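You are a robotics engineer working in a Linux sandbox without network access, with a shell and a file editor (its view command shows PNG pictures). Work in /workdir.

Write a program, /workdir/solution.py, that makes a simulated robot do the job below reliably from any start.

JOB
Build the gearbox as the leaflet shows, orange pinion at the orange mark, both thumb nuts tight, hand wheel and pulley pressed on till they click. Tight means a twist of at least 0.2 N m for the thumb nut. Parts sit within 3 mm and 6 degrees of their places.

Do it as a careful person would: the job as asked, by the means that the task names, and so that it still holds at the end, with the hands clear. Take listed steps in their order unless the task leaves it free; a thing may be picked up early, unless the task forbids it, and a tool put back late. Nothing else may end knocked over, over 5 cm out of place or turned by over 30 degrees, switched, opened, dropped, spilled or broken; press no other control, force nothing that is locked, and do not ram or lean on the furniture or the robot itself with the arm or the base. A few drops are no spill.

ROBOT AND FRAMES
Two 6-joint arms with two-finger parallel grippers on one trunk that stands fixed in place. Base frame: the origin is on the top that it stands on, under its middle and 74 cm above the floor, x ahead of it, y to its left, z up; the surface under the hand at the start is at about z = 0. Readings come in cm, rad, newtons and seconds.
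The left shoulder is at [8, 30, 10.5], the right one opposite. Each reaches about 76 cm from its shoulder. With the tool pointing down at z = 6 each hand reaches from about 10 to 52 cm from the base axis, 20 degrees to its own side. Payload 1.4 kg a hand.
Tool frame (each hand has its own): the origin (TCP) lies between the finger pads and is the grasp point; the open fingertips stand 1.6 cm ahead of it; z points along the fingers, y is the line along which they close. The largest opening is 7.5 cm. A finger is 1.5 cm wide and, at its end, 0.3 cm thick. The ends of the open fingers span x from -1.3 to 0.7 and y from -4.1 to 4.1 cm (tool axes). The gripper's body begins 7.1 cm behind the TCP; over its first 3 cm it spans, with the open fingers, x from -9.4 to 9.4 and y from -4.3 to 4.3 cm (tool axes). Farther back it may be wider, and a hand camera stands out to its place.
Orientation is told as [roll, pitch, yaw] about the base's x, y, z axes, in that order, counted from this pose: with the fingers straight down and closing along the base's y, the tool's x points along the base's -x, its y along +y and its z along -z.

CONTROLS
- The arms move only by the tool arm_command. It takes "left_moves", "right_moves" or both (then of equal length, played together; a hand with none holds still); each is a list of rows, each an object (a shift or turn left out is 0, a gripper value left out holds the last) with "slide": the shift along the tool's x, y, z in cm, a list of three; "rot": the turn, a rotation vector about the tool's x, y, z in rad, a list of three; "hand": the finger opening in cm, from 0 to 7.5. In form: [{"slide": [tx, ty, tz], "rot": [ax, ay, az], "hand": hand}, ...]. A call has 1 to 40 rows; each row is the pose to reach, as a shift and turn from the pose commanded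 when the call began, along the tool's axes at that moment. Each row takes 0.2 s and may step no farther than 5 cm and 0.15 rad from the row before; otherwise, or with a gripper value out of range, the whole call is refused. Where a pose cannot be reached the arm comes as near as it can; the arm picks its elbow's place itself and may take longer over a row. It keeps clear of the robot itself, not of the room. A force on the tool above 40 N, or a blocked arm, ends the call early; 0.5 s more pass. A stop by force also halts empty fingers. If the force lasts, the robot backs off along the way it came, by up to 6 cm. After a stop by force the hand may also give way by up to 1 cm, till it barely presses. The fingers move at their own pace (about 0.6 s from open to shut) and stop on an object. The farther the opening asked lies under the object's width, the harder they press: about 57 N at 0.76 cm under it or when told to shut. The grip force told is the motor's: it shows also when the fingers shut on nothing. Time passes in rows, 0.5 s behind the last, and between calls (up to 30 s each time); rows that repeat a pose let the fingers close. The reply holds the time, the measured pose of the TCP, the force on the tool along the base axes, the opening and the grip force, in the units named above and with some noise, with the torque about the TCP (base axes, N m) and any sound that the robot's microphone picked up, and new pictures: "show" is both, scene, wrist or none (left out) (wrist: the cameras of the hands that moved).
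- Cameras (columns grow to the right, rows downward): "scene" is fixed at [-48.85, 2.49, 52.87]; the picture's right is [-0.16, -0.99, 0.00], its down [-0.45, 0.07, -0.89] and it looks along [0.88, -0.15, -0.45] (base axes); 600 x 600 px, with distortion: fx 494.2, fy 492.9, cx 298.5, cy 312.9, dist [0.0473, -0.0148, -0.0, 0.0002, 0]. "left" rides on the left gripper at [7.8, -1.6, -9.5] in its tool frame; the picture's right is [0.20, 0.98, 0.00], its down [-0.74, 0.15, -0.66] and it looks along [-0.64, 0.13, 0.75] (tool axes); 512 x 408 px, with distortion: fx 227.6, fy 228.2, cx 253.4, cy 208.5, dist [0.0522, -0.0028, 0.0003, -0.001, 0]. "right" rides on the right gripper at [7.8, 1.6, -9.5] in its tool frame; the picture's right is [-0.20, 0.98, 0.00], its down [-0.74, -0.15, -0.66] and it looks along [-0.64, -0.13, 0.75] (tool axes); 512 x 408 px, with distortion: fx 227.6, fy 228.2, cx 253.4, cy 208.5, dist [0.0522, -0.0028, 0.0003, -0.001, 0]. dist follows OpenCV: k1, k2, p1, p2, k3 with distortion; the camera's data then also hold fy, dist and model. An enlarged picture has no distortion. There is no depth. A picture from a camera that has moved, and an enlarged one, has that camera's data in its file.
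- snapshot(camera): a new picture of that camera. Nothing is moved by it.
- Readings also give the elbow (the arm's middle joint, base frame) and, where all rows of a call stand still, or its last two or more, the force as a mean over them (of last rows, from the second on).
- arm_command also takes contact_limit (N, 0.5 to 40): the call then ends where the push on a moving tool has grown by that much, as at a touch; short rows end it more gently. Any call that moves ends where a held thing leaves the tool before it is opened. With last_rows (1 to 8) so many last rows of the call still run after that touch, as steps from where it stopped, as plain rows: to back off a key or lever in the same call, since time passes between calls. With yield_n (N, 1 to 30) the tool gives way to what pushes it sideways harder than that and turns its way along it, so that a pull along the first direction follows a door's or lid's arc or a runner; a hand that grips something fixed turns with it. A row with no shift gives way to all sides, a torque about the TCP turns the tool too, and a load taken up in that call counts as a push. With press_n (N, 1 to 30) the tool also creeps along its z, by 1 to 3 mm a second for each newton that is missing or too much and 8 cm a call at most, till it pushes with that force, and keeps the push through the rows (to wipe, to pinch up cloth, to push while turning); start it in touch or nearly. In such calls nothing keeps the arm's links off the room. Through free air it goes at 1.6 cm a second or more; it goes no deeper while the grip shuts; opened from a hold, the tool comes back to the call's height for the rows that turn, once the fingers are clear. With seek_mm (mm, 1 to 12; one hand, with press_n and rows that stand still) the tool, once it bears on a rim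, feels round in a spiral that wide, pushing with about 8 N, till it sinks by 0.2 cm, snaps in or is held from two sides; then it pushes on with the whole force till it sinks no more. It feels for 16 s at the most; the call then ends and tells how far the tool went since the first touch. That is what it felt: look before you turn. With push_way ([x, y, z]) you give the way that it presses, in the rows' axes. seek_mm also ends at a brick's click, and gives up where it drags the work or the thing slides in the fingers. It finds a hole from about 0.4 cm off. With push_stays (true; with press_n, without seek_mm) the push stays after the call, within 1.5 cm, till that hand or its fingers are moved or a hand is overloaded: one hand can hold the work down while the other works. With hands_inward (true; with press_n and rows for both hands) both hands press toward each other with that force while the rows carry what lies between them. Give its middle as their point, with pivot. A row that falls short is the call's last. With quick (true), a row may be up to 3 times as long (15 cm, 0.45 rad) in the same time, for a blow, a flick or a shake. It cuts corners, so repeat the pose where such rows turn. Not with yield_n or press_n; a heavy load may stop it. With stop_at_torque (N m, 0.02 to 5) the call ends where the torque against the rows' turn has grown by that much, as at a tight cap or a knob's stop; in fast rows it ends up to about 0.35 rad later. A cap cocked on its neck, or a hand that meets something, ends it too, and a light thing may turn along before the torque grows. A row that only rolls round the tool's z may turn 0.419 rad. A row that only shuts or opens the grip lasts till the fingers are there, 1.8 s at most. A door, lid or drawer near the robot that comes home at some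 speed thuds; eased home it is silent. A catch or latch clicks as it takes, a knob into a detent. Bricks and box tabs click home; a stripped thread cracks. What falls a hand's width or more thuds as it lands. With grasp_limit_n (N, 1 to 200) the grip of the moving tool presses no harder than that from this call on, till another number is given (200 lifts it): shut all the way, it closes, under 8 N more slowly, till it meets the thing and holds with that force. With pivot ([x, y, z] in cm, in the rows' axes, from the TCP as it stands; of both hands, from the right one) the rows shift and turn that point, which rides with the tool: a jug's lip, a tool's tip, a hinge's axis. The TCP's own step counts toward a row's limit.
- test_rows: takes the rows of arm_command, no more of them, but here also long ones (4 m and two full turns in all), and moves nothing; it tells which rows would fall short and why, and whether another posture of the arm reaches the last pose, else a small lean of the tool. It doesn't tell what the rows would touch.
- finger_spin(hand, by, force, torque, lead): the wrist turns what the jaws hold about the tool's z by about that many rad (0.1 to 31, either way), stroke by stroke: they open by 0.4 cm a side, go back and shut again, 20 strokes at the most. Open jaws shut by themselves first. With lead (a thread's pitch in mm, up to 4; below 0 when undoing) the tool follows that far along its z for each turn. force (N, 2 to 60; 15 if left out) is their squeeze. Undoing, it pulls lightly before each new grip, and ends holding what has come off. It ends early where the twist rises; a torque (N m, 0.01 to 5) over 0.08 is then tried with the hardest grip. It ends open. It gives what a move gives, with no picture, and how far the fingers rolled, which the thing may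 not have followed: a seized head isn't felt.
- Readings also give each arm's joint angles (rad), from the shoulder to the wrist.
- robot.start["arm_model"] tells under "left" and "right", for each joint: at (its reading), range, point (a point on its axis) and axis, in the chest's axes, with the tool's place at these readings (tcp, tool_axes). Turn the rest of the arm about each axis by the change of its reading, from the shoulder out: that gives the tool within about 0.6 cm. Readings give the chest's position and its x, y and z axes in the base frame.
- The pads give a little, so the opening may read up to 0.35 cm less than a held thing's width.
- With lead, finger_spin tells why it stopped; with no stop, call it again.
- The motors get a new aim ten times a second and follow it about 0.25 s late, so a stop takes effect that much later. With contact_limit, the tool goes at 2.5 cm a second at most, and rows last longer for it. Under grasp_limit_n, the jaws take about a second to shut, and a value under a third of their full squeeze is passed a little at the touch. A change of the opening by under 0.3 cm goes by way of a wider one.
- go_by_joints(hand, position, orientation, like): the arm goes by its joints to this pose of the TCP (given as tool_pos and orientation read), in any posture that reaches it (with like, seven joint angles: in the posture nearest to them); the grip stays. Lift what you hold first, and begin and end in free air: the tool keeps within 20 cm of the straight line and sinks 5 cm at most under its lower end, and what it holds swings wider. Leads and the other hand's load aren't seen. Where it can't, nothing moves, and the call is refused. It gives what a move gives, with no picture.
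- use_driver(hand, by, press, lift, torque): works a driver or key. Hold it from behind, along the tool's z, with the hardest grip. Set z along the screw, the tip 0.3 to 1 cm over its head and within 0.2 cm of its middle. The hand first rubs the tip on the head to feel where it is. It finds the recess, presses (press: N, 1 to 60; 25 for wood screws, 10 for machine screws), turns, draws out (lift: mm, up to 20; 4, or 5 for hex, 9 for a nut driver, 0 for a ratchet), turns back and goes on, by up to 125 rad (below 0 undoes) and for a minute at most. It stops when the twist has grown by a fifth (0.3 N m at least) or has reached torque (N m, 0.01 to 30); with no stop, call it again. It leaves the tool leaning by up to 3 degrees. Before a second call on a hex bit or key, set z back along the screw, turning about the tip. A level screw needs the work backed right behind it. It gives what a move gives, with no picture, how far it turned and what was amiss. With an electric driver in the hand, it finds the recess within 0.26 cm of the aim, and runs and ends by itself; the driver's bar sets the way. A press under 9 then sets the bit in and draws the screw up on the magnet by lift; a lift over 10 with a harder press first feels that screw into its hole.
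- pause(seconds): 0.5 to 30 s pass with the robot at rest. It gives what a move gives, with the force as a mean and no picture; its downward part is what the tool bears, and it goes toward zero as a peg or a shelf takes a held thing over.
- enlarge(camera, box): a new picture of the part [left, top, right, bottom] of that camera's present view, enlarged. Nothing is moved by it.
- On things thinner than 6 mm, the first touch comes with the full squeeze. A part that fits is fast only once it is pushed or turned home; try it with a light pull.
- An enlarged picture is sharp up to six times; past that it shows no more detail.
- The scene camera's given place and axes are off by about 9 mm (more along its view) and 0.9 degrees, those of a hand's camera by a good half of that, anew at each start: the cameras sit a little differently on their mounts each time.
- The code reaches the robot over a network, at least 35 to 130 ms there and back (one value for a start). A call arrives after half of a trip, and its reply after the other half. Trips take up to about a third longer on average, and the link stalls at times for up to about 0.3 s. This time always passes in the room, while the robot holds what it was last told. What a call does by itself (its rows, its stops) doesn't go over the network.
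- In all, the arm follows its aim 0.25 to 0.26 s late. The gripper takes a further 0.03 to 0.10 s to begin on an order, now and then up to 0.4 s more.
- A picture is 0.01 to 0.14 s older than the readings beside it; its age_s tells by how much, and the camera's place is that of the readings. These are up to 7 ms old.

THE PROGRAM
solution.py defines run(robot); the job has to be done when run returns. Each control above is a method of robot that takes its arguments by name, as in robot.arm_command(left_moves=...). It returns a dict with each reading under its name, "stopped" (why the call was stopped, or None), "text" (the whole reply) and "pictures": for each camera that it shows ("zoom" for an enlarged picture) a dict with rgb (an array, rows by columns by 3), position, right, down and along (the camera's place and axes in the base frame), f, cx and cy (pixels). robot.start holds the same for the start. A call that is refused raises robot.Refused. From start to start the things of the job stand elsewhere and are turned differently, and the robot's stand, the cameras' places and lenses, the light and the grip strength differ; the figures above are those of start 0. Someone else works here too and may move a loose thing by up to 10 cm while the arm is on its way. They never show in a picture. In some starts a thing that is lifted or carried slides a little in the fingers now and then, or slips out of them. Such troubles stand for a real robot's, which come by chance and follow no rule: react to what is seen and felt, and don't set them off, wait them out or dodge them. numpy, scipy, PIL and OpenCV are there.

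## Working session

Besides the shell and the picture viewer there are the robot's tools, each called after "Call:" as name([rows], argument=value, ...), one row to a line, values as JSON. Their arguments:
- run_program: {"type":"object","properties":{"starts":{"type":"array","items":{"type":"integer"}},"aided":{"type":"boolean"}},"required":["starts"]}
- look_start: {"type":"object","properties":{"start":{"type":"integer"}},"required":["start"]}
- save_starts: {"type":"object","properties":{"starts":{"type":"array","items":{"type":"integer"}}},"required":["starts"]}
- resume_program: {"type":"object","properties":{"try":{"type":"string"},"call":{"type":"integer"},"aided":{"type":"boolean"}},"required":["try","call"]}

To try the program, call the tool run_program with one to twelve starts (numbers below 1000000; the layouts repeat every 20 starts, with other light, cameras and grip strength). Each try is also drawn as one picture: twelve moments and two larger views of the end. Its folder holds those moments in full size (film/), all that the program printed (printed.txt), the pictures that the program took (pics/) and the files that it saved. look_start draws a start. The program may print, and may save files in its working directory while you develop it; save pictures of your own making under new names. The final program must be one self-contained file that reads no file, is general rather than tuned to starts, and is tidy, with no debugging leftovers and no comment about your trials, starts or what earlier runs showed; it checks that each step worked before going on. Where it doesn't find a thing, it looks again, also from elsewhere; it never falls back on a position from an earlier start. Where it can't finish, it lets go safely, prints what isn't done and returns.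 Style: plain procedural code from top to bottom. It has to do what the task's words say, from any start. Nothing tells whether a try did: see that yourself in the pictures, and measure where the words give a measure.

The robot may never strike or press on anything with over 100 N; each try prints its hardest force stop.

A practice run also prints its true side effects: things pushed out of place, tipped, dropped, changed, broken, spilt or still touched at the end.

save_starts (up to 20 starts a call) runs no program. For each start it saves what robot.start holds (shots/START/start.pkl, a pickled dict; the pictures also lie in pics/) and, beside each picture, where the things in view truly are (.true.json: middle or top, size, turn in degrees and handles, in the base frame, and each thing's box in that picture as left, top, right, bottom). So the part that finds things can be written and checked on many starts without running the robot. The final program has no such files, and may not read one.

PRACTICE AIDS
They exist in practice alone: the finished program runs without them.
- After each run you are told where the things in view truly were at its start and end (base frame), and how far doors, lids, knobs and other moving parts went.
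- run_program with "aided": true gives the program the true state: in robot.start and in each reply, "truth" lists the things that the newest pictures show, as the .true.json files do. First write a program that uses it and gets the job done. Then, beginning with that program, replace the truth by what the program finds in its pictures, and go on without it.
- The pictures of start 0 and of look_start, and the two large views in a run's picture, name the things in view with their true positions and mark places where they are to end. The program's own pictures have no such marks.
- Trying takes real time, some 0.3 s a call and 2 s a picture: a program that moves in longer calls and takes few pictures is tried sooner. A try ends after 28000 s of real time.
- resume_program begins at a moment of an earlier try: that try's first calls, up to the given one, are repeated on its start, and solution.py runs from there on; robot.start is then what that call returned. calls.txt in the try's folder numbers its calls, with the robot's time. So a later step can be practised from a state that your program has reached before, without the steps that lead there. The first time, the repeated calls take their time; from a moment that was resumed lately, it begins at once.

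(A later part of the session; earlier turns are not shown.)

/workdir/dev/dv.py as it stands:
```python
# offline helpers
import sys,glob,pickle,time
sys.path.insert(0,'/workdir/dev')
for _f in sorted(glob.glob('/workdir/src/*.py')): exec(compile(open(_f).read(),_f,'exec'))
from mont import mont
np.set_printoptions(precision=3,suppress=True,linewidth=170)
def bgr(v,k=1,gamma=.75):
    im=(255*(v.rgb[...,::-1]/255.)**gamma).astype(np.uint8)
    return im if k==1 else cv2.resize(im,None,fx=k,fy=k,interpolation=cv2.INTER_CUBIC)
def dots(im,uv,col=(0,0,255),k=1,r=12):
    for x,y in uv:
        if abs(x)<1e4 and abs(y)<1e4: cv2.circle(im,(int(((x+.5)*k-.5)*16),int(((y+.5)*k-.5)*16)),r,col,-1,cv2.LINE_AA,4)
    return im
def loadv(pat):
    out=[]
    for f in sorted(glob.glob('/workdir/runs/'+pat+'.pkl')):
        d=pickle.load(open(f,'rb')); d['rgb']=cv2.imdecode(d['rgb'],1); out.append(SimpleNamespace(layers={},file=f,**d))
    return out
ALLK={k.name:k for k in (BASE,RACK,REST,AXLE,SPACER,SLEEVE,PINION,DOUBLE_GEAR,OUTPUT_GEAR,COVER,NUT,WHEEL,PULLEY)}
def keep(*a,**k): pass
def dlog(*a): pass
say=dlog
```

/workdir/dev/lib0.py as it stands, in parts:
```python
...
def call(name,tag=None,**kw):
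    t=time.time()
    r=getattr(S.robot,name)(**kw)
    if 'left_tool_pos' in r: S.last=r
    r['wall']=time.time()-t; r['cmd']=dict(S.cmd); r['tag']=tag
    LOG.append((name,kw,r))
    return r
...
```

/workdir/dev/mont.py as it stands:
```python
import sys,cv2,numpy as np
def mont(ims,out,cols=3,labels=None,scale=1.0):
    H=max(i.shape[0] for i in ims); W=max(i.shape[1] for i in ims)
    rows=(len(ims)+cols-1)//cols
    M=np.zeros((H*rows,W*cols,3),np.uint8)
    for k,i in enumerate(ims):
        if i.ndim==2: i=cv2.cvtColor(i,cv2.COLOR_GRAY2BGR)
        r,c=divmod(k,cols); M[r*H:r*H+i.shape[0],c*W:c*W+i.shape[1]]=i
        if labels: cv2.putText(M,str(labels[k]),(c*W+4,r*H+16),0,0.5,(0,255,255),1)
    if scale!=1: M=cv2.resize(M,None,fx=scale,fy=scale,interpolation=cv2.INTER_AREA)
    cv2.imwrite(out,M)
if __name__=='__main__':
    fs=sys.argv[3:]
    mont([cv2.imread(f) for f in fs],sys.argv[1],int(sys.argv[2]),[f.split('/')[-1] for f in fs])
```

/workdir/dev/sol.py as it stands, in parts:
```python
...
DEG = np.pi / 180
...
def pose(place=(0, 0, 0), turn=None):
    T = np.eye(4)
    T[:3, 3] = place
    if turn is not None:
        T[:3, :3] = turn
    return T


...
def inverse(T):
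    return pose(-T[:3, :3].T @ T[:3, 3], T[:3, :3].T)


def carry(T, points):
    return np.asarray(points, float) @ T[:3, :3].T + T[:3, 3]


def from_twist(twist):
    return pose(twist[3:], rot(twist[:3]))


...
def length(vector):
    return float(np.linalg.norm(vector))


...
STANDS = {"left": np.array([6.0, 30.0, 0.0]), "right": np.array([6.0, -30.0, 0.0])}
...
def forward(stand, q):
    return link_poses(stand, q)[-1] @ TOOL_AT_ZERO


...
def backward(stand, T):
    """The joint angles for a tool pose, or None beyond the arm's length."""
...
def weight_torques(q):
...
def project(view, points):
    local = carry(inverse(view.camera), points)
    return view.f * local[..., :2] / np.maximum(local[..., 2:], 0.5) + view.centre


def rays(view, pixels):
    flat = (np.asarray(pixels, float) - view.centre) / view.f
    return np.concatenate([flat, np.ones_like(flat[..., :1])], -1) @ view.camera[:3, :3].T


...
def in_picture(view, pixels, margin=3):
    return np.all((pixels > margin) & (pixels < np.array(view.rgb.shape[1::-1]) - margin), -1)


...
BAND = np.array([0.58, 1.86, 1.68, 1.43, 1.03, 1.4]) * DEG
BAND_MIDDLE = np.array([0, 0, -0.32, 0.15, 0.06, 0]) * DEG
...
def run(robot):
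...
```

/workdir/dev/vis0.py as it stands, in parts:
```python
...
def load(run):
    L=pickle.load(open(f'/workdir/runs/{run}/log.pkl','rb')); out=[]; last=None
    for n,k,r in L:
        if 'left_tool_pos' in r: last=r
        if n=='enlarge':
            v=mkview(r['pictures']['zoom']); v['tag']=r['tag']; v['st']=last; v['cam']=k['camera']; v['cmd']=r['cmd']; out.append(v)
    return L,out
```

```bash
cd /workdir/dev && cat > t_e3.py <<'E'
from dv import *
np.set_printoptions(precision=1)
rows=[]
for f in sorted(glob.glob('../runs/027_start*/moves.txt')):
    M=np.loadtxt(f); s=int(f.split('start')[1][:2]); rows.append(np.c_[np.full(len(M),s),M])
M=np.vstack(rows); run,call,left,touch=M[:,:4].T; q0,w0,a0,q,w,a=[M[:,4+6*k:10+6*k] for k in range(6)]
E=(a-q-BAND_MIDDLE-w*BAND/2)/DEG; free=touch==0
if __name__=='__main__':
  print(free.sum(),'rms',np.sqrt((E[free]**2).mean(0)).round(2).tolist(),'mad',np.median(np.abs(E[free]),0).round(2).tolist())
  big=free&(np.abs(E).max(1)>1.6); print(big.sum())
  for i in np.flatnonzero(big)[:200]:
    if run[i] not in (75,72) or call[i]>100:
        print(int(run[i]),int(call[i]),'LR'[int(1-left[i])],q[i]/DEG,'dq',((q[i]-q0[i])/DEG).round().astype(int),'e',E[i])
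E
python3 t_e3.py | head -64
```

```text
2300 rms [2.61, 2.73, 2.59, 1.12, 0.78, 4.94] mad [0.12, 0.28, 0.26, 0.25, 0.12, 0.2]
125
71 66 R [ -0.1 -22.2  20.2 -12.3  -1.5   0.2] dq [ -88  -57   43   -5  -49 -101] e [-0.1  1.1 -2.2  2.2  1.4 -0.2]
71 290 R [ 62.1  47.4 -51.5 -10.4  -2.6 -29.7] dq [  0   3 -18  14   0   0] e [ 0.  -0.   2.  -0.7  0.   0.1]
71 302 R [ 61.6  34.9 -32.2 -16.5   0.3 -31.3] dq [ 28   7 -28  13  -1 -35] e [-0.2  1.3 -1.6  0.6  0.   0.3]
71 326 R [  1.6 -20.9  17.6  -9.    0.7   1. ] dq [-60 -63  57   2   0  33] e [-1.8 -0.2  0.3 -1.2 -0.9 -1. ]
71 341 R [ 38.5 -18.8  43.7 -32.2   0.5  19.2] dq [ 37   2  26 -23   0  18] e [ 1.9 -1.   0.1  1.6  0.1  1.5]
71 445 R [ 60.2  42.9 -44.7 -13.2  -1.8 -29.7] dq [ 60  64 -63  -3  -2 -29] e [ 0.8 -0.3  1.9  1.1 -0.7  0.6]
71 447 R [ 61.   43.4 -44.  -10.   -2.3 -28.5] dq [1 0 1 3 0 1] e [ 0.1 -0.6  0.9 -2.3 -0.2 -0.3]
71 456 R [ 61.3  41.8 -41.1 -14.3  -2.  -28.2] dq [ 0  0 -9  7  0  0] e [ 0.1  0.4  1.8 -1.3  0.1  0.1]
71 459 L [-46.6  51.4 -42.9 -36.5  -0.2  -2.8] dq [-62  74 -61 -27   0  -3] e [-0.   1.2 -1.8  1.2 -0.4  0. ]
71 461 L [-46.6  52.9 -44.8 -36.4  -0.7  -2.7] dq [ 0  1 -2  0 -1  0] e [ 0.  -0.9  1.8 -0.1  0.2  0. ]
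71 465 L [-46.5  52.  -39.5 -41.2  -0.6  -2.7] dq [-1  1 -2  1  0  0] e [-0.1  0.2  1.6 -0.4 -0.  -0.1]
71 707 R [ 16.9  56.7 -56.7 -17.7  10.5  56.9] dq [ 17  78 -76  -8  10  57] e [ 0.2 -0.7  4.1  1.   0.4 -0.1]
71 715 R [ 20.1  20.7 -23.1 -13.5  -0.4  90. ] dq [  3 -40  36   6 -11  33] e [ 0.1  4.1 -3.9  3.3  0.3  0. ]
71 719 R [ 13.8  55.8 -53.  -15.7   6.4  73.7] dq [ -7  52 -52  -6   6 -17] e [-0.4  0.4  0.5  3.7  0.2  0.3]
71 723 R [ 12.6  57.8 -52.8 -14.7   6.7  73.5] dq [-1  2  1  1  0  0] e [ 0.3 -1.3 -0.3  3.  -0.1  0.1]
71 724 R [ 13.5  55.5 -48.3 -13.2   6.5  73.5] dq [ 1 -2  4  1  0  0] e [-0.1 -0.   1.1 -3.2 -0.2  0. ]
71 726 R [ 13.5  55.4 -48.  -13.7   6.5  74.3] dq [ 0  0  0 -1  0  1] e [ 0.2  0.5  0.1 -2.4  0.1 -0.5]
71 730 R [ 13.3  57.  -53.  -16.2   6.8  74. ] dq [ 0  2 -7  2  0  0] e [ 0.  -0.8  0.9  3.   0.  -0. ]
71 732 R [ 49.8  23.8 -19.5 -12.8  -2.7   0.6] dq [ 37 -33  34   3 -10 -74] e [ 0.5 -2.2  5.3 -7.   2.5  0. ]
71 1017 R [ 63.3  45.6 -51.3 -16.1  -6.8 -25.2] dq [ 61  37 -74  39  -9 -28] e [-0.9  2.2 -4.7  2.1 -0.4  0.4]
71 1031 R [ 62.   47.5 -58.3 -13.7  -7.1 -24.1] dq [  0   4 -19  13   0   0] e [-0.   0.3  1.8 -1.  -0.   0.1]
72 211 L [-15.2 -20.8  19.   -9.4  -0.3   1.2] dq [104   2   3   2   0   2] e [ 0.3 -0.2 -1.6 -0.6  0.3 -1.1]
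72 212 R [ 76.3  32.4 -14.9 -18.9   0.2  41.6] dq [ 56  30 -36   5   1  64] e [ 5.3  6.2 -5.4 -0.9 -2.3  0.1]
72 254 R [ 38.1  15.6  21.6 -36.2  -1.6  46.3] dq [-43 -24  41 -15   1   4] e [-18.2  -6.4 -12.7  17.9   0.5 -49.4]
72 257 R [ 37.7   9.5   9.9 -17.4  -1.7  47. ] dq [  0  -5 -13  19   0   0] e [ 0.1  0.8 -1.7 -0.5 -0.1 -0.7]
73 7 L [-64.  -19.4  -0.7 -10.3   0.9  -0.7] dq [-30   3   0  -1   1  -1] e [-1.2 -1.6  0.2  0.  -0.9  0.6]
73 21 L [ -1.  -20.2  24.3  -9.3  -0.3  -1.9] dq [30  2 -1  2 -1 -4] e [ 0.6 -0.8  0.1 -0.7  0.2  1.8]
73 51 R [  9.  -32.2  30.8  -9.4 -12.7  41.3] dq [ 25  -9  13   1 -13  43] e [ 1.6 -0.2  0.2 -0.   0.6  1. ]
73 82 R [ 39.7  62.7 -62.9 -18.3  -6.8 -11.2] dq [  0  11 -10   7   0   1] e [ 0.   0.  -2.1  0.7  0.3 -0.2]
73 87 R [ 39.9  53.2 -59.2 -21.1  -6.6 -11.2] dq [ 0 -9  5 -3  0  0] e [-0.1 -0.3  2.5 -1.2 -0.1 -0. ]
73 88 R [ 29.9  59.5 -62.   -9.5 -19.5 108.2] dq [-10   6  -3  12 -13 119] e [ 0.  -0.5  0.7  3.  -0.4  0.2]
73 90 R [ 29.8  55.6 -54.5  -6.7 -20.  108.4] dq [ 0 -4  8  3 -1  0] e [ 0.   0.5 -1.8 -2.1  0.1 -0.2]
73 91 R [ 29.4  51.6 -42.8 -17.6 -22.1 107.5] dq [  0  -4  12 -11  -2  -1] e [ 0.3  1.7  1.1 -3.1  2.1  0.7]
73 93 R [ 29.2  53.3 -42.  -29.6 -17.1 110.3] dq [  0   2   1 -12   5   3] e [ 1.2 -0.4  2.   7.7 -2.6 -1.9]
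73 94 R [ 31.3  54.1 -38.6 -17.1 -21.9 107. ] dq [ 2  1  3 12 -5 -3] e [-0.9 -1.3 -0.2 -5.9  2.   1.4]
73 131 L [ -0.1 -22.4  18.9 -12.   -0.1  -1.5] dq [ 21 -47  45  -2  -1  -2] e [ 0.3  1.3 -1.2  1.9  0.1  1.5]
73 152 L [ -0.9 -22.5  19.8 -12.9  -0.2  -1.7] dq [ 20 -48  47  -4  -1  -3] e [ 1.   1.4 -2.1  2.8  0.1  1.7]
74 13 R [ 64.1 -19.4  -1.1 -10.5   0.1   0.5] dq [30  3 -1  0  1  1] e [ 1.  -1.6  0.5  0.1 -0.  -0.4]
74 25 R [ 63.4 -19.3  25.5 -10.8  -0.5   0. ] dq [-32   3   2  -2  -2   0] e [-0.1 -1.7 -1.   0.7  0.5 -0.1]
74 59 R [  2.5 -22.5  38.7 -18.5 -50.3 -83.6] dq [-32 -30  33  -6 -20 -28] e [ 0.   0.6 -1.   1.7  0.3  0.1]
74 67 L [  1.   43.6 -38.1  -5.7   0.9 -19.4] dq [  0  65 -56   4   0 -19] e [-0.1 -1.   2.2 -1.   0.  -0.1]
74 70 L [  1.4  47.2 -36.3 -12.2   1.1 -19.7] dq [ 0  5 -2  1  0 -1] e [ 0.   1.7 -1.2  0.7 -0.1  0.6]
74 77 L [-56.7  36.9 -25.  -16.9   2.4  10.1] dq [-58 -14  19 -11   1  30] e [-0.1  0.5 -1.8  0.7 -0.7 -0.7]
74 100 L [ -2.6  46.2 -34.9 -11.1   0.9 -27.7] dq [ 0  0 -4  4  0  0] e [-0.1  0.3 -1.7  1.2 -0.2  0. ]
74 101 L [-62.6  38.1 -28.  -10.4   1.5  23.9] dq [-60  -8   7   1   1  52] e [-0.2 -0.9  2.  -1.  -0.2 -0.5]
74 133 L [-17.8  46.4 -30.5 -15.    0.7  27. ] dq [ 1  0  4 -2  0  0] e [-0.1 -0.2 -1.7  0.9  0.2  0.3]
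74 162 L [-12.3  37.5 -28.7 -16.    0.9 -18.3] dq [ 54   4  -9  -2  -1 -36] e [-0.9  1.5 -1.7  1.1 -0.2  0.2]
74 412 L [-24.6  51.  -47.2  -7.6   6.2  57.4] dq [ 26  14 -13   9   6  64] e [-0.2  0.8 -1.8  1.1  0.1 -0.3]
74 414 L [-25.2  53.4 -52.8  -4.3   6.4  56.3] dq [-1  2 -6  3  0 -1] e [ 0.2 -0.7  2.  -1.4 -0.2  0.8]
74 441 R [ 36.8  53.4 -47.9  -6.7  -7.4 -51.5] dq [ 37  76 -67   3  -7 -52] e [-0.3 -0.8  2.1 -1.9  0.1  0.2]
74 443 R [ 35.7  52.9 -44.  -10.8  -7.4 -50.9] dq [-1  0  4 -4  0  1] e [ 0.3 -0.6 -1.2  1.8 -0.  -0.1]
74 484 R [ 42.   26.7 -20.5 -12.3  -3.1  -2. ] dq [ 38  -4 -17  17   0   1] e [-0.6  1.6 -0.7  0.8  0.3 -0.6]
74 996 R [-12.2  53.8 -50.5  -7.5  -1.9   1.2] dq [-75  39 -54   8   1   2] e [ 0.5 -0.8  2.  -0.9  0.2 -0.4]
74 1016 R [ 41.6  23.4 -10.5 -10.1  -2.2  46.9] dq [ 48 -28  29  -1  -1 101] e [-0.5 -0.  -1.6  1.4 -0.4  0.2]
75 189 L [-16.4  10.4  12.9 -47.8   3.2  -1. ] dq [ 37 -41  62 -29   1   1] e [-0.1  1.8 -0.7 -0.1 -0.9  0.4]
75 198 R [-29.6 -19.4  17.3 -10.4   0.5  -0.3] dq [-31   3  -1  -1  -1   0] e [-0.6 -1.7  0.3  0.4 -0.6  0.2]
75 199 L [-54.8  55.2 -59.3 -20.7   6.1   5.5] dq [-38  42 -77  34   3   6] e [ 0.1 -0.4  4.4 -2.   0.   0.1]
75 201 L [-53.9  50.7 -40.2 -31.8   6.6   5.8] dq [  1  -5  19 -11   1   0] e [-0.2  0.4 -2.1 -0.8 -0.2 -0.1]
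75 202 L [-54.1  51.1 -41.1 -31.    6.    5.5] dq [ 0  0 -1  1 -1  0] e [-0.1 -0.2 -0.3 -2.4  0.3  0.1]
75 204 L [-54.5  52.7 -44.5 -28.6   5.    5.6] dq [ 0  2 -3  2 -1  0] e [-0.1 -0.8  0.6 -2.5  0.6 -0.3]
75 205 L [-54.2  52.5 -44.  -29.1   5.7   5.1] dq [0 0 0 0 1 0] e [-0.3 -0.6  0.1 -2.1 -0.1  0. ]
75 206 L [-54.8  51.4 -43.5 -39.1   5.9   4.6] dq [ -1  -1   1 -10   0  -1] e [ 0.2  0.5 -0.3  8.  -0.4  0.3]Exception ignored on flushing sys.stdout:
BrokenPipeError: [Errno 32] Broken pipe
```

```bash
cd /workdir/dev && cat > t_e4.py <<'E'
from t_e3 import *
np.set_printoptions(precision=2)
out=[]
for s in (71,74,78,79,77):
  for lf in (0,1):
    S=pose(STANDS['left' if lf else 'right']); I=np.flatnonzero((run==s)&(left==lf))
    T=forward(S,a0[I[0]]); belief=a0[I[0]]; Ts=[]
    for i in I:
        T=T@inverse(forward(S,belief))@forward(S,a0[i])
        T=T@inverse(forward(S,a0[i]))@forward(S,a[i]); Ts.append(T)
        belief=a[i] if touch[i] else q[i]+BAND_MIDDLE+w[i]*BAND/2
    k=np.flatnonzero(free[I]&(call[I]<(700 if s==71 else 9999)))
    def res(g,k=k):
        R=[]
        for j in k:
            J=backward(S,from_twist(g)@Ts[j]); i=I[j]
            R.append(np.zeros(6)+3*DEG if J is None else J-q[i]-BAND_MIDDLE-w[i]*BAND/2)
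        return np.array(R)/DEG
    if len(k)<10: continue
    g=least_squares(lambda g:res(g,k[::2]).ravel(),np.zeros(6),loss='soft_l1',f_scale=.5).x; R=res(g)
    print(s,lf,len(k),'g',g[:3]/DEG,g[3:],'mad',np.median(np.abs(R),0),'p95',np.percentile(np.abs(R),95,axis=0),'now p95',np.percentile(np.abs(E[I[k]]),95,axis=0))
    out.append((I[k],R))
pickle.dump(out,open('/tmp/dr.pkl','wb'))
E
python3 t_e4.py
```

```text
71 0 68 g [-0.04  0.07 -0.22] [0.05 0.06 0.03] mad [0.14 0.34 0.22 0.23 0.15 0.22] p95 [0.54 0.93 1.03 1.32 0.6  0.51] now p95 [0.92 1.18 1.75 1.49 0.72 1.23]
71 1 227 g [ 0.04  0.01 -0.05] [-0.06  0.02 -0.05] mad [0.11 0.21 0.21 0.22 0.09 0.15] p95 [0.37 0.69 0.63 0.58 0.37 0.45] now p95 [0.48 0.9  0.86 0.75 0.43 0.61]
74 0 202 g [-0.06  0.07 -0.08] [-0.06 -0.01 -0.01] mad [0.13 0.24 0.24 0.26 0.11 0.2 ] p95 [0.39 0.85 0.89 0.74 0.47 0.59] now p95 [0.61 1.05 1.09 1.   0.45 0.77]
74 1 192 g [ 0.06 -0.02 -0.06] [-0.03  0.05 -0.11] mad [0.1  0.28 0.23 0.25 0.12 0.23] p95 [0.33 0.82 0.86 0.63 0.4  0.54] now p95 [0.48 1.   1.48 0.91 0.58 0.78]
78 0 176 g [ 0.    0.13 -0.11] [0.01 0.06 0.03] mad [0.08 0.21 0.18 0.2  0.1  0.16] p95 [0.26 0.69 0.53 0.58 0.46 0.47] now p95 [0.5  1.   0.82 0.78 0.63 0.63]
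78 1 194 g [0.03 0.11 0.02] [-0.03  0.03  0.03] mad [0.09 0.23 0.23 0.15 0.12 0.18] p95 [0.37 0.72 0.6  0.54 0.39 0.47] now p95 [0.63 1.01 0.84 0.8  0.57 0.71]
79 0 13 g [-0.03 -0.23  0.14] [ 0.   -0.09  0.  ] mad [0.09 0.55 0.2  0.13 0.19 0.22] p95 [0.3  0.86 0.35 0.3  0.56 1.01] now p95 [1.2  1.52 0.99 0.54 1.29 1.21]
79 1 143 g [-0.03 -0.05 -0.  ] [-0.01 -0.05  0.07] mad [0.09 0.26 0.12 0.17 0.1  0.15] p95 [0.33 0.97 0.63 0.99 0.62 0.61] now p95 [0.6  1.15 0.84 1.17 0.9  0.98]
77 0 30 g [-0.15  0.   -0.03] [-0.03 -0.08 -0.  ] mad [0.11 0.41 0.13 0.19 0.16 0.22] p95 [0.37 0.66 0.54 0.42 0.39 0.43] now p95 [1.   1.08 0.73 0.54 0.86 0.82]
77 1 85 g [-0.01  0.06 -0.09] [-0.07  0.06  0.11] mad [0.06 0.28 0.22 0.24 0.09 0.13] p95 [0.26 0.79 0.57 0.55 0.47 0.5 ] now p95 [0.4  1.21 0.89 0.82 0.61 0.7 ]
```

```bash
cd /workdir/dev && cat > t_e5.py <<'E'
from t_e3 import *
np.set_printoptions(precision=2)
out=pickle.load(open('/tmp/dr.pkl','rb'))
I=np.concatenate([o[0] for o in out]); R=np.vstack([o[1] for o in out]); G=np.concatenate([np.full(len(o[0]),k) for k,o in enumerate(out)])
Y=R+(BAND_MIDDLE+w[I]*BAND/2)/DEG; TQ=np.array([weight_torques(x) for x in q[I]]); W=w[I]; D=(q[I]-q0[I])/DEG
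def rob(X,y):
    wt=np.ones(len(y))
    for _ in range(8):
        c=np.linalg.lstsq(X*wt[:,None],y*wt,rcond=None)[0]; r=y-X@c; wt=1/np.sqrt(1+(r/.3)**2)
    return c,r
RES=np.zeros_like(Y)
for j in range(6):
    m=W[:,j]!=0; one=np.ones(len(Y))
    X=np.c_[one,W[:,j],TQ[:,j],W[:,j]*np.abs(TQ[:,j])]
    c,r=rob(X[m],Y[m,j]); RES[m,j]=r
    print(j,'c',c,'tq range',np.percentile(TQ[:,j],(2,98)),'mad %.2f -> %.2f'%(np.median(np.abs(R[m,j])),np.median(np.abs(r))),'p95 %.2f'%np.percentile(np.abs(r),95))
    print('   way*res by move size',[ '%s:%.2f±%.2f'%(hi,np.median((RES[:,j]*W[:,j])[k]),np.std((RES[:,j]*W[:,j])[k].clip(-1.5,1.5))) for lo,hi in zip((0,.1,.5,2,8,25),(.1,.5,2,8,25,999)) for k in [m&(np.abs(D[:,j])>=lo)&(np.abs(D[:,j])<hi)] if k.sum()>5])
    print('   per arm band',np.array([np.median((RES[:,j]*W[:,j])[m&(G==g)]) for g in range(len(out))]),'mid',np.array([np.median((RES[:,j])[m&(G==g)]) for g in range(len(out))]))
    nxt=np.flatnonzero((I[1:]-I[:-1]==1)&(np.abs(D[1:]).max(1)<6))
    for nm,k in (('same',nxt[W[nxt,j]==W[nxt+1,j]]),('flip',nxt[W[nxt,j]!=W[nxt+1,j]])):
        print('   ',nm,len(k),'corr %.2f'%np.corrcoef(RES[k,j].clip(-1,1),RES[k+1,j].clip(-1,1))[0,1],end='')
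    print()
E
python3 t_e5.py
```

```text
0 c [0.   0.29 0.   0.  ] tq range [0. 0.] mad 0.10 -> 0.10 p95 0.36
   way*res by move size ['0.1:-0.01±0.12', '0.5:0.03±0.15', '2:-0.01±0.14', '8:0.01±0.14', '25:-0.02±0.14', '999:-0.07±0.27']
   per arm band [ 0.03 -0.   -0.02  0.    0.   -0.05  0.06  0.05 -0.01  0.01] mid [-0.05 -0.03  0.01  0.    0.02 -0.01  0.04  0.01 -0.01  0.01]
    same 526 corr 0.37    flip 177 corr 0.37
1 c [ 0.04  0.3  -0.02  0.09] tq range [ 1.92 12.32] mad 0.25 -> 0.16 p95 0.60
   way*res by move size ['0.1:-0.04±0.35', '0.5:0.02±0.32', '2:0.03±0.25', '8:-0.02±0.33', '25:-0.02±0.27', '999:0.01±0.27']
   per arm band [ 0.04 -0.02 -0.01  0.03  0.08 -0.01 -0.   -0.03 -0.06 -0.05] mid [ 0.07  0.01  0.03 -0.    0.07 -0.03 -0.09 -0.02 -0.   -0.07]
    same 469 corr 0.57    flip 234 corr 0.11
2 c [-0.04  0.36 -0.04  0.08] tq range [4.97 6.18] mad 0.20 -> 0.20 p95 0.73
   way*res by move size ['0.1:0.00±0.31', '0.5:0.01±0.32', '2:-0.02±0.34', '8:0.02±0.36', '25:0.01±0.38', '999:0.04±0.40']
   per arm band [-0.06  0.01 -0.02  0.01 -0.03  0.07 -0.2   0.04 -0.06  0.03] mid [-0.02  0.02  0.02  0.01 -0.01  0.06 -0.11 -0.04 -0.06 -0.06]
    same 550 corr 0.34    flip 153 corr 0.08
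3 c [ 0.12  0.49 -0.06  0.27] tq range [-0.04  1.11] mad 0.21 -> 0.16 p95 0.57
   way*res by move size ['0.1:-0.04±0.36', '0.5:-0.01±0.27', '2:-0.03±0.27', '8:0.01±0.34', '25:0.10±0.29', '999:0.09±0.32']
   per arm band [-0.06 -0.01 -0.05  0.03 -0.04  0.06  0.06  0.05 -0.06 -0.01] mid [-0.03 -0.01 -0.04  0.01 -0.01 -0.03  0.08  0.02  0.16  0.1 ]
    same 541 corr 0.38    flip 162 corr 0.07
4 c [ 0.05  0.51 -0.33  0.63] tq range [-0.23  0.24] mad 0.11 -> 0.11 p95 0.39
   way*res by move size ['0.1:-0.00±0.15', '0.5:0.01±0.17', '2:-0.05±0.29', '8:-0.01±0.13', '25:0.03±0.17', '999:0.15±0.20']
   per arm band [ 0.03 -0.02  0.01  0.04  0.   -0.06  0.03 -0.01 -0.04  0.01] mid [ 0.02 -0.02 -0.01 -0.01  0.03  0.   -0.03  0.    0.04 -0.01]
    same 479 corr 0.51    flip 224 corr 0.34
5 c [0.02 0.56 0.   0.  ] tq range [-0.  0.] mad 0.18 -> 0.15 p95 0.51
   way*res by move size ['0.1:-0.07±0.17', '0.5:-0.03±0.20', '2:-0.04±0.25', '8:-0.11±0.36', '25:0.09±0.21', '999:0.16±0.31']
   per arm band [-0.05  0.1   0.05 -0.09  0.03 -0.04 -0.02  0.01 -0.1   0.01] mid [ 0.01 -0.    0.05 -0.06  0.03 -0.02 -0.18 -0.02 -0.02  0.04]
    same 413 corr 0.32    flip 290 corr 0.18
```

```bash
cd /workdir/dev && cat > t_e6.py <<'E'
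import io,contextlib
with contextlib.redirect_stdout(io.StringIO()): exec(open('t_e5.py').read())
nxt=np.flatnonzero((I[1:]-I[:-1]==1))
for j in range(6):
    s=''
    for same in (1,0):
      for lo,hi in zip((0,.3,1,3,10),(.3,1,3,10,999)):
        k=nxt[((W[nxt,j]==W[nxt+1,j])==same)&(np.abs(D[nxt+1,j])>=lo)&(np.abs(D[nxt+1,j])<hi)]
        if len(k)>15:
            x,y=RES[k,j].clip(-.9,.9),RES[k+1,j].clip(-.9,.9); s+=' %s<%g: %.2f(%d)'%('fs'[same],hi,(x@y)/(x@x),len(k))
    print(j,s)
k=nxt[(np.abs(D[nxt+1]).max(1)<.8)&(W[nxt]==W[nxt+1]).all(1)]
print(len(k),[round(float(RES[k,j]@RES[k+1,j]/(RES[k,j]@RES[k,j])),2) for j in range(6)],(RES[k+1]-RES[k]).std(0),RES[k+1].std(0))
E
python3 t_e6.py; grep -h "hover miss" ../runs/027_start7[148]/dlog.txt | sed 's/.*mm \[//; s/\].*//' | python3 -c "
import sys,numpy as np
a=np.array([[float(x) for x in l.split()] for l in sys.stdin]); print(len(a),np.percentile(np.hypot(a[:,0],a[:,1]),(25,50,75,90,98)),np.percentile(a[:,2],(2,25,50,75,98)))"
```

```text
0  s<0.3: 0.69(414) s<1: -0.05(154) s<3: 0.51(46) s<999: 0.02(97) f<0.3: 0.06(36) f<1: 0.57(133) f<3: 0.10(56) f<10: -0.04(18) f<999: -0.42(122)
1  s<0.3: 0.71(257) s<1: 0.38(195) s<3: 0.17(100) s<10: 0.51(30) s<999: -0.07(46) f<0.3: 0.01(98) f<1: 0.21(107) f<3: 0.12(122) f<10: -0.15(59) f<999: 0.04(67)
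2  s<0.3: 0.66(153) s<1: 0.47(247) s<3: 0.10(166) s<10: 0.04(87) s<999: 0.09(35) f<1: 0.48(55) f<3: -0.13(83) f<10: 0.08(147) f<999: -0.08(95)
3  s<0.3: 0.70(189) s<1: 0.33(258) s<3: -0.01(120) s<10: 0.20(96) s<999: 0.09(31) f<1: 0.39(71) f<3: -0.05(78) f<10: -0.11(168) f<999: -0.06(57)
4  s<0.3: 0.66(443) s<1: 0.17(153) s<999: 0.34(19) f<0.3: 0.41(160) f<1: 0.20(161) f<3: 0.07(64) f<10: 0.19(27) f<999: -0.33(41)
5  s<0.3: 0.70(268) s<1: 0.09(175) s<999: 0.23(107) f<0.3: 0.12(61) f<1: 0.17(202) f<3: -0.13(124) f<10: -0.03(17) f<999: -0.25(103)
121 [0.36, 0.77, 0.76, 1.5, 0.41, 0.42] [0.16 0.25 0.28 0.34 0.15 0.19] [0.14 0.32 0.36 0.62 0.14 0.18]
166 [0.78720689 1.37976475 1.96525475 2.87820535 4.15884049] [0.183  3.6175 4.8    5.95   9.598 ]
```

```bash
cd /workdir && grep -h '!!' runs/027_start*/dlog.txt | sed 's/.*!!//; s/out of reach, approached as far as the arm can//' | cut -c1-170 | sed 's/[0-9.]\+/N/g' | sort | uniq -c | sort -rn | head; grep -h -A1 '!!' runs/027_start75/dlog.txt | head -8 | cut -c1-230; grep -h short runs/027_start7[1349]/printed.txt | head -5 | cut -c1-200; grep -h '!!' runs/027_start72/dlog.txt | cut -c1-200 | sed 's/out of reach, approached as far as the arm can//'| head -12
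```

```text
     22  ["left hand : row N (row N: the arm would meet the robot's body; short by N cm and N rad)"]
      8  ['heard: snap']
      2  ['right hand : row N (row N: the arm would meet the other arm; short by N cm and N rad)']
      1  ['the left forearm leant on something, up to N N']
      1  ['stopped in row N (right hand): the held thing left the tool; the commanded pose is now the measured one']
      1  ['stopped in row N (right hand): the force on the tool passed its limit at N N (the readings are from after the stop); the commanded pose is now the measured one']
      1  ['left hand : row N (row N: joint N at its end (N is at the shoulder); short by N cm and N rad)']
[72 149s]    !! ["left hand out of reach, approached as far as the arm can: row 10 (row 10: the arm would meet the robot's body; short by 1.4 cm and 0.035 rad)"]
[72 149s] short left row 10 of 16 aim [-129.86   23.76  -15.7   -21.47   10.77   87.28] other [-60.28 -21.69  25.02 -10.32  -0.22 -89.88] tool [-20.78  -3.96  13.24] gap 7.5 body 8.7 apart 17.6
--
[73 150s]    !! ["left hand out of reach, approached as far as the arm can: row 3 (row 3: the arm would meet the robot's body; short by 0.5 cm and 0.017 rad)"]
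[73 150s] short left row 3 of 17 aim [-131.01   15.07   -8.03  -21.72   10.28   74.17] other [-60.28 -21.69  25.02 -10.32  -0.22 -89.88] tool [-18.66  -0.19  14.92] gap 7.5 body 3.8 apart 18.3
[74 151s]    !! ["left hand out of reach, approached as far as the arm can: row 3 (row 3: the arm would meet the robot's body; short by 0.5 cm and 0.052 rad)"]
[74 151s] short left row 3 of 16 aim [-128.7   -22.02   12.46   -9.24   -0.5    22.57] other [-60.28 -21.69  25.02 -10.32  -0.22 -89.88] tool [-4.55 13.9  20.92] gap 7.5 body 6.2 apart 26.5
--
[71 131s]    !! ["left hand : row 9 (row 9: the arm would meet the robot's body; short by 1.3 cm and 0.017 rad)"]
[72 132s]    !! ["left hand : row 1 (row 1: the arm would meet the robot's body; short by 1.7 cm and 0.052 rad)"]
[73 133s]    !! ["left hand : row 1 (row 1: the arm would meet the robot's body; short by 1.7 cm and 0.017 rad)"]
[74 135s]    !! ["left hand : row 6 (row 6: the arm would meet the robot's body; short by 2.8 cm and 0.07 rad)"]
[75 139s]    !! ['the left forearm leant on something, up to 5 N']
[82 155s]    !! ["left hand : row 5 (row 5: the arm would meet the robot's body; short by 0.7 cm and 0.035 rad)"]
[83 156s]    !! ["left hand : row 1 (row 1: the arm would meet the robot's body; short by 1.7 cm and 0.087 rad)"]
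[212 393s]    !! ['right hand : row 19 (row 19: the arm would meet the other arm; short by 2.2 cm and 0.052 rad)']
[253 473s]    !! ['right hand : row 3 (row 3: the arm would meet the other arm; short by 2.5 cm and 0.087 rad)']
[447 785s]    !! ['stopped in row 5 (right hand): the held thing left the tool; the commanded pose is now the measured one']
```

```bash
cd /workdir/dev && cat > t_e7.py <<'E'
from dv import *
ims=[];lab=[]
for run in ('027_start72','027_start75'):
  for v in loadv(run+'/v/*wide*'):
    P=np.array([[-15,0,15.]]); l=carry(inverse(v.camera),P)[0]
    if l[2]>10 and in_picture(v,project(v,P),40).all():
        im=bgr(v)
        for x in (0,-10,-20,-30): dots(im,project(v,[(x,0,z) for z in range(0,41,5) if carry(inverse(v.camera),(x,0,z))[2]>3]),r=30)
        ims.append(im); lab.append(v.file[-22:-9])
print(len(ims)); mont(ims[::max(1,len(ims)//4)][:4],'/tmp/a.png',4,lab[::max(1,len(ims)//4)][:4],0.7)
L=pickle.load(open('lay.pkl','rb'))
print([(k,v['name'],v['centre'][:2]) for k,l in L.items() for v in l.values() if v['centre'][0]<6])
E
python3 t_e7.py
```

```text
6
[(3, 'short spacer', [5.5, 10.7]), (16, 'steel axle', [3.2, 15.5]), (16, 'pillar sleeve', [5.2, 7.8]), (16, 'pillar sleeve', [-7.6, 13.7]), (2, 'short spacer', [3.3, 16.2]), (2, 'pillar sleeve', [-1.2, 14.9]), (12, 'short spacer', [3.3, -12.3])]
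```

View /tmp/a.png

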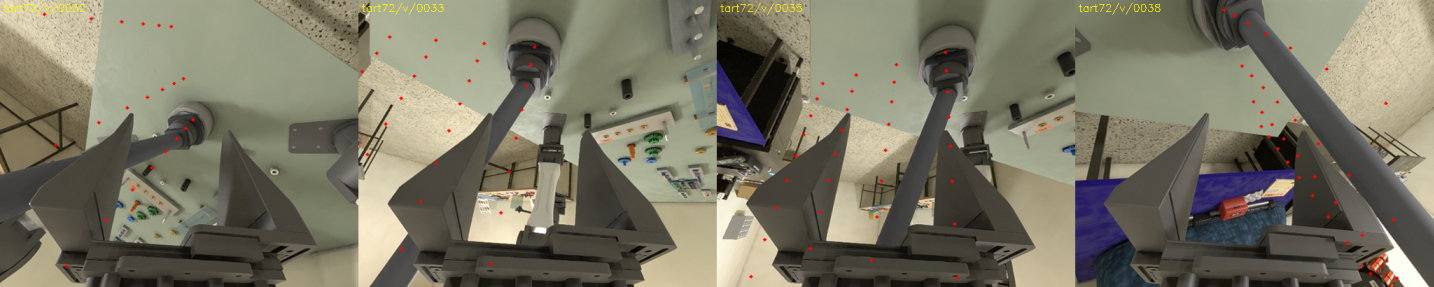

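```bash
cd /workdir/dev && cat > t_e8.py <<'E'
from dv import *
ims=[]
for n in ('0032','0033','0035','0038'):
    v=loadv('027_start72/v/'+n+'*')[0]; im=bgr(v)
    for a,b,col in (((0,0,6),(-49,0,53),(0,0,255)),((0,0,8),(-30,0,60),(0,255,0))):
        P=np.linspace(a,b,30); P=P[carry(inverse(v.camera),P)[:,2]>3]; dots(im,project(v,P),col,r=30)
    ims.append(im)
mont(ims,'/tmp/a.png',4,None,0.7)
E
python3 t_e8.py
```

```text
(no output)
```

View /tmp/a.png

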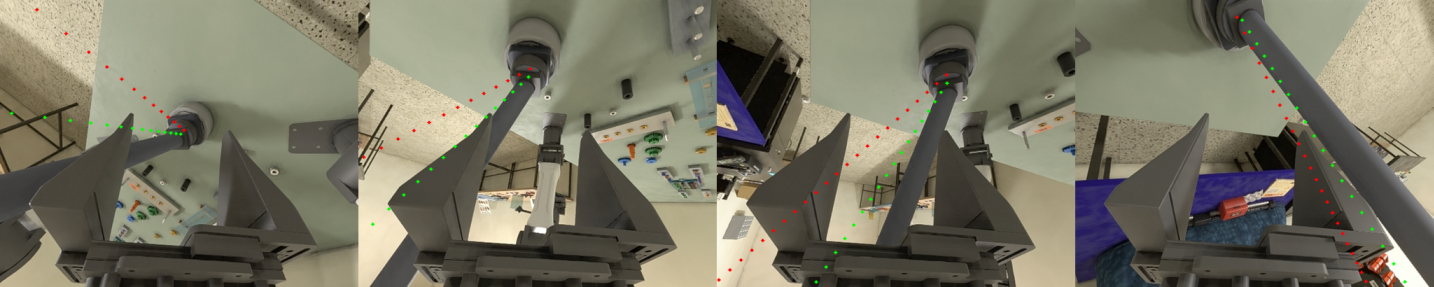

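```bash
cd /workdir/dev && cat > t_e8.py <<'E'
from dv import *
px={'0032':[(150,142),(30,175)],'0033':[(157,100),(28,268)],'0035':[(218,120),(178,225)],'0038':[(215,70),(335,205)]}
V={n:loadv('027_start72/v/'+n+'*')[0] for n in px}
def f(p):
    a=np.array([p[0],p[1],10]); d=np.array([p[2],p[3],1]); r=[]
    for n,P in px.items():
        for way in rays(V[n],np.array(P)/0.7):
            c=np.cross(way,d); r.append((a-V[n].camera[:3,3])@c/length(c))
    return r
s=least_squares(f,[0,0,-.3,0]); print(s.x,s.fun)
E
python3 t_e8.py
```

```text
[-0.343 -0.678 -0.378 -0.026] [-0.08   0.322 -0.118 -0.905 -0.029  0.426 -0.032  0.54 ]
```

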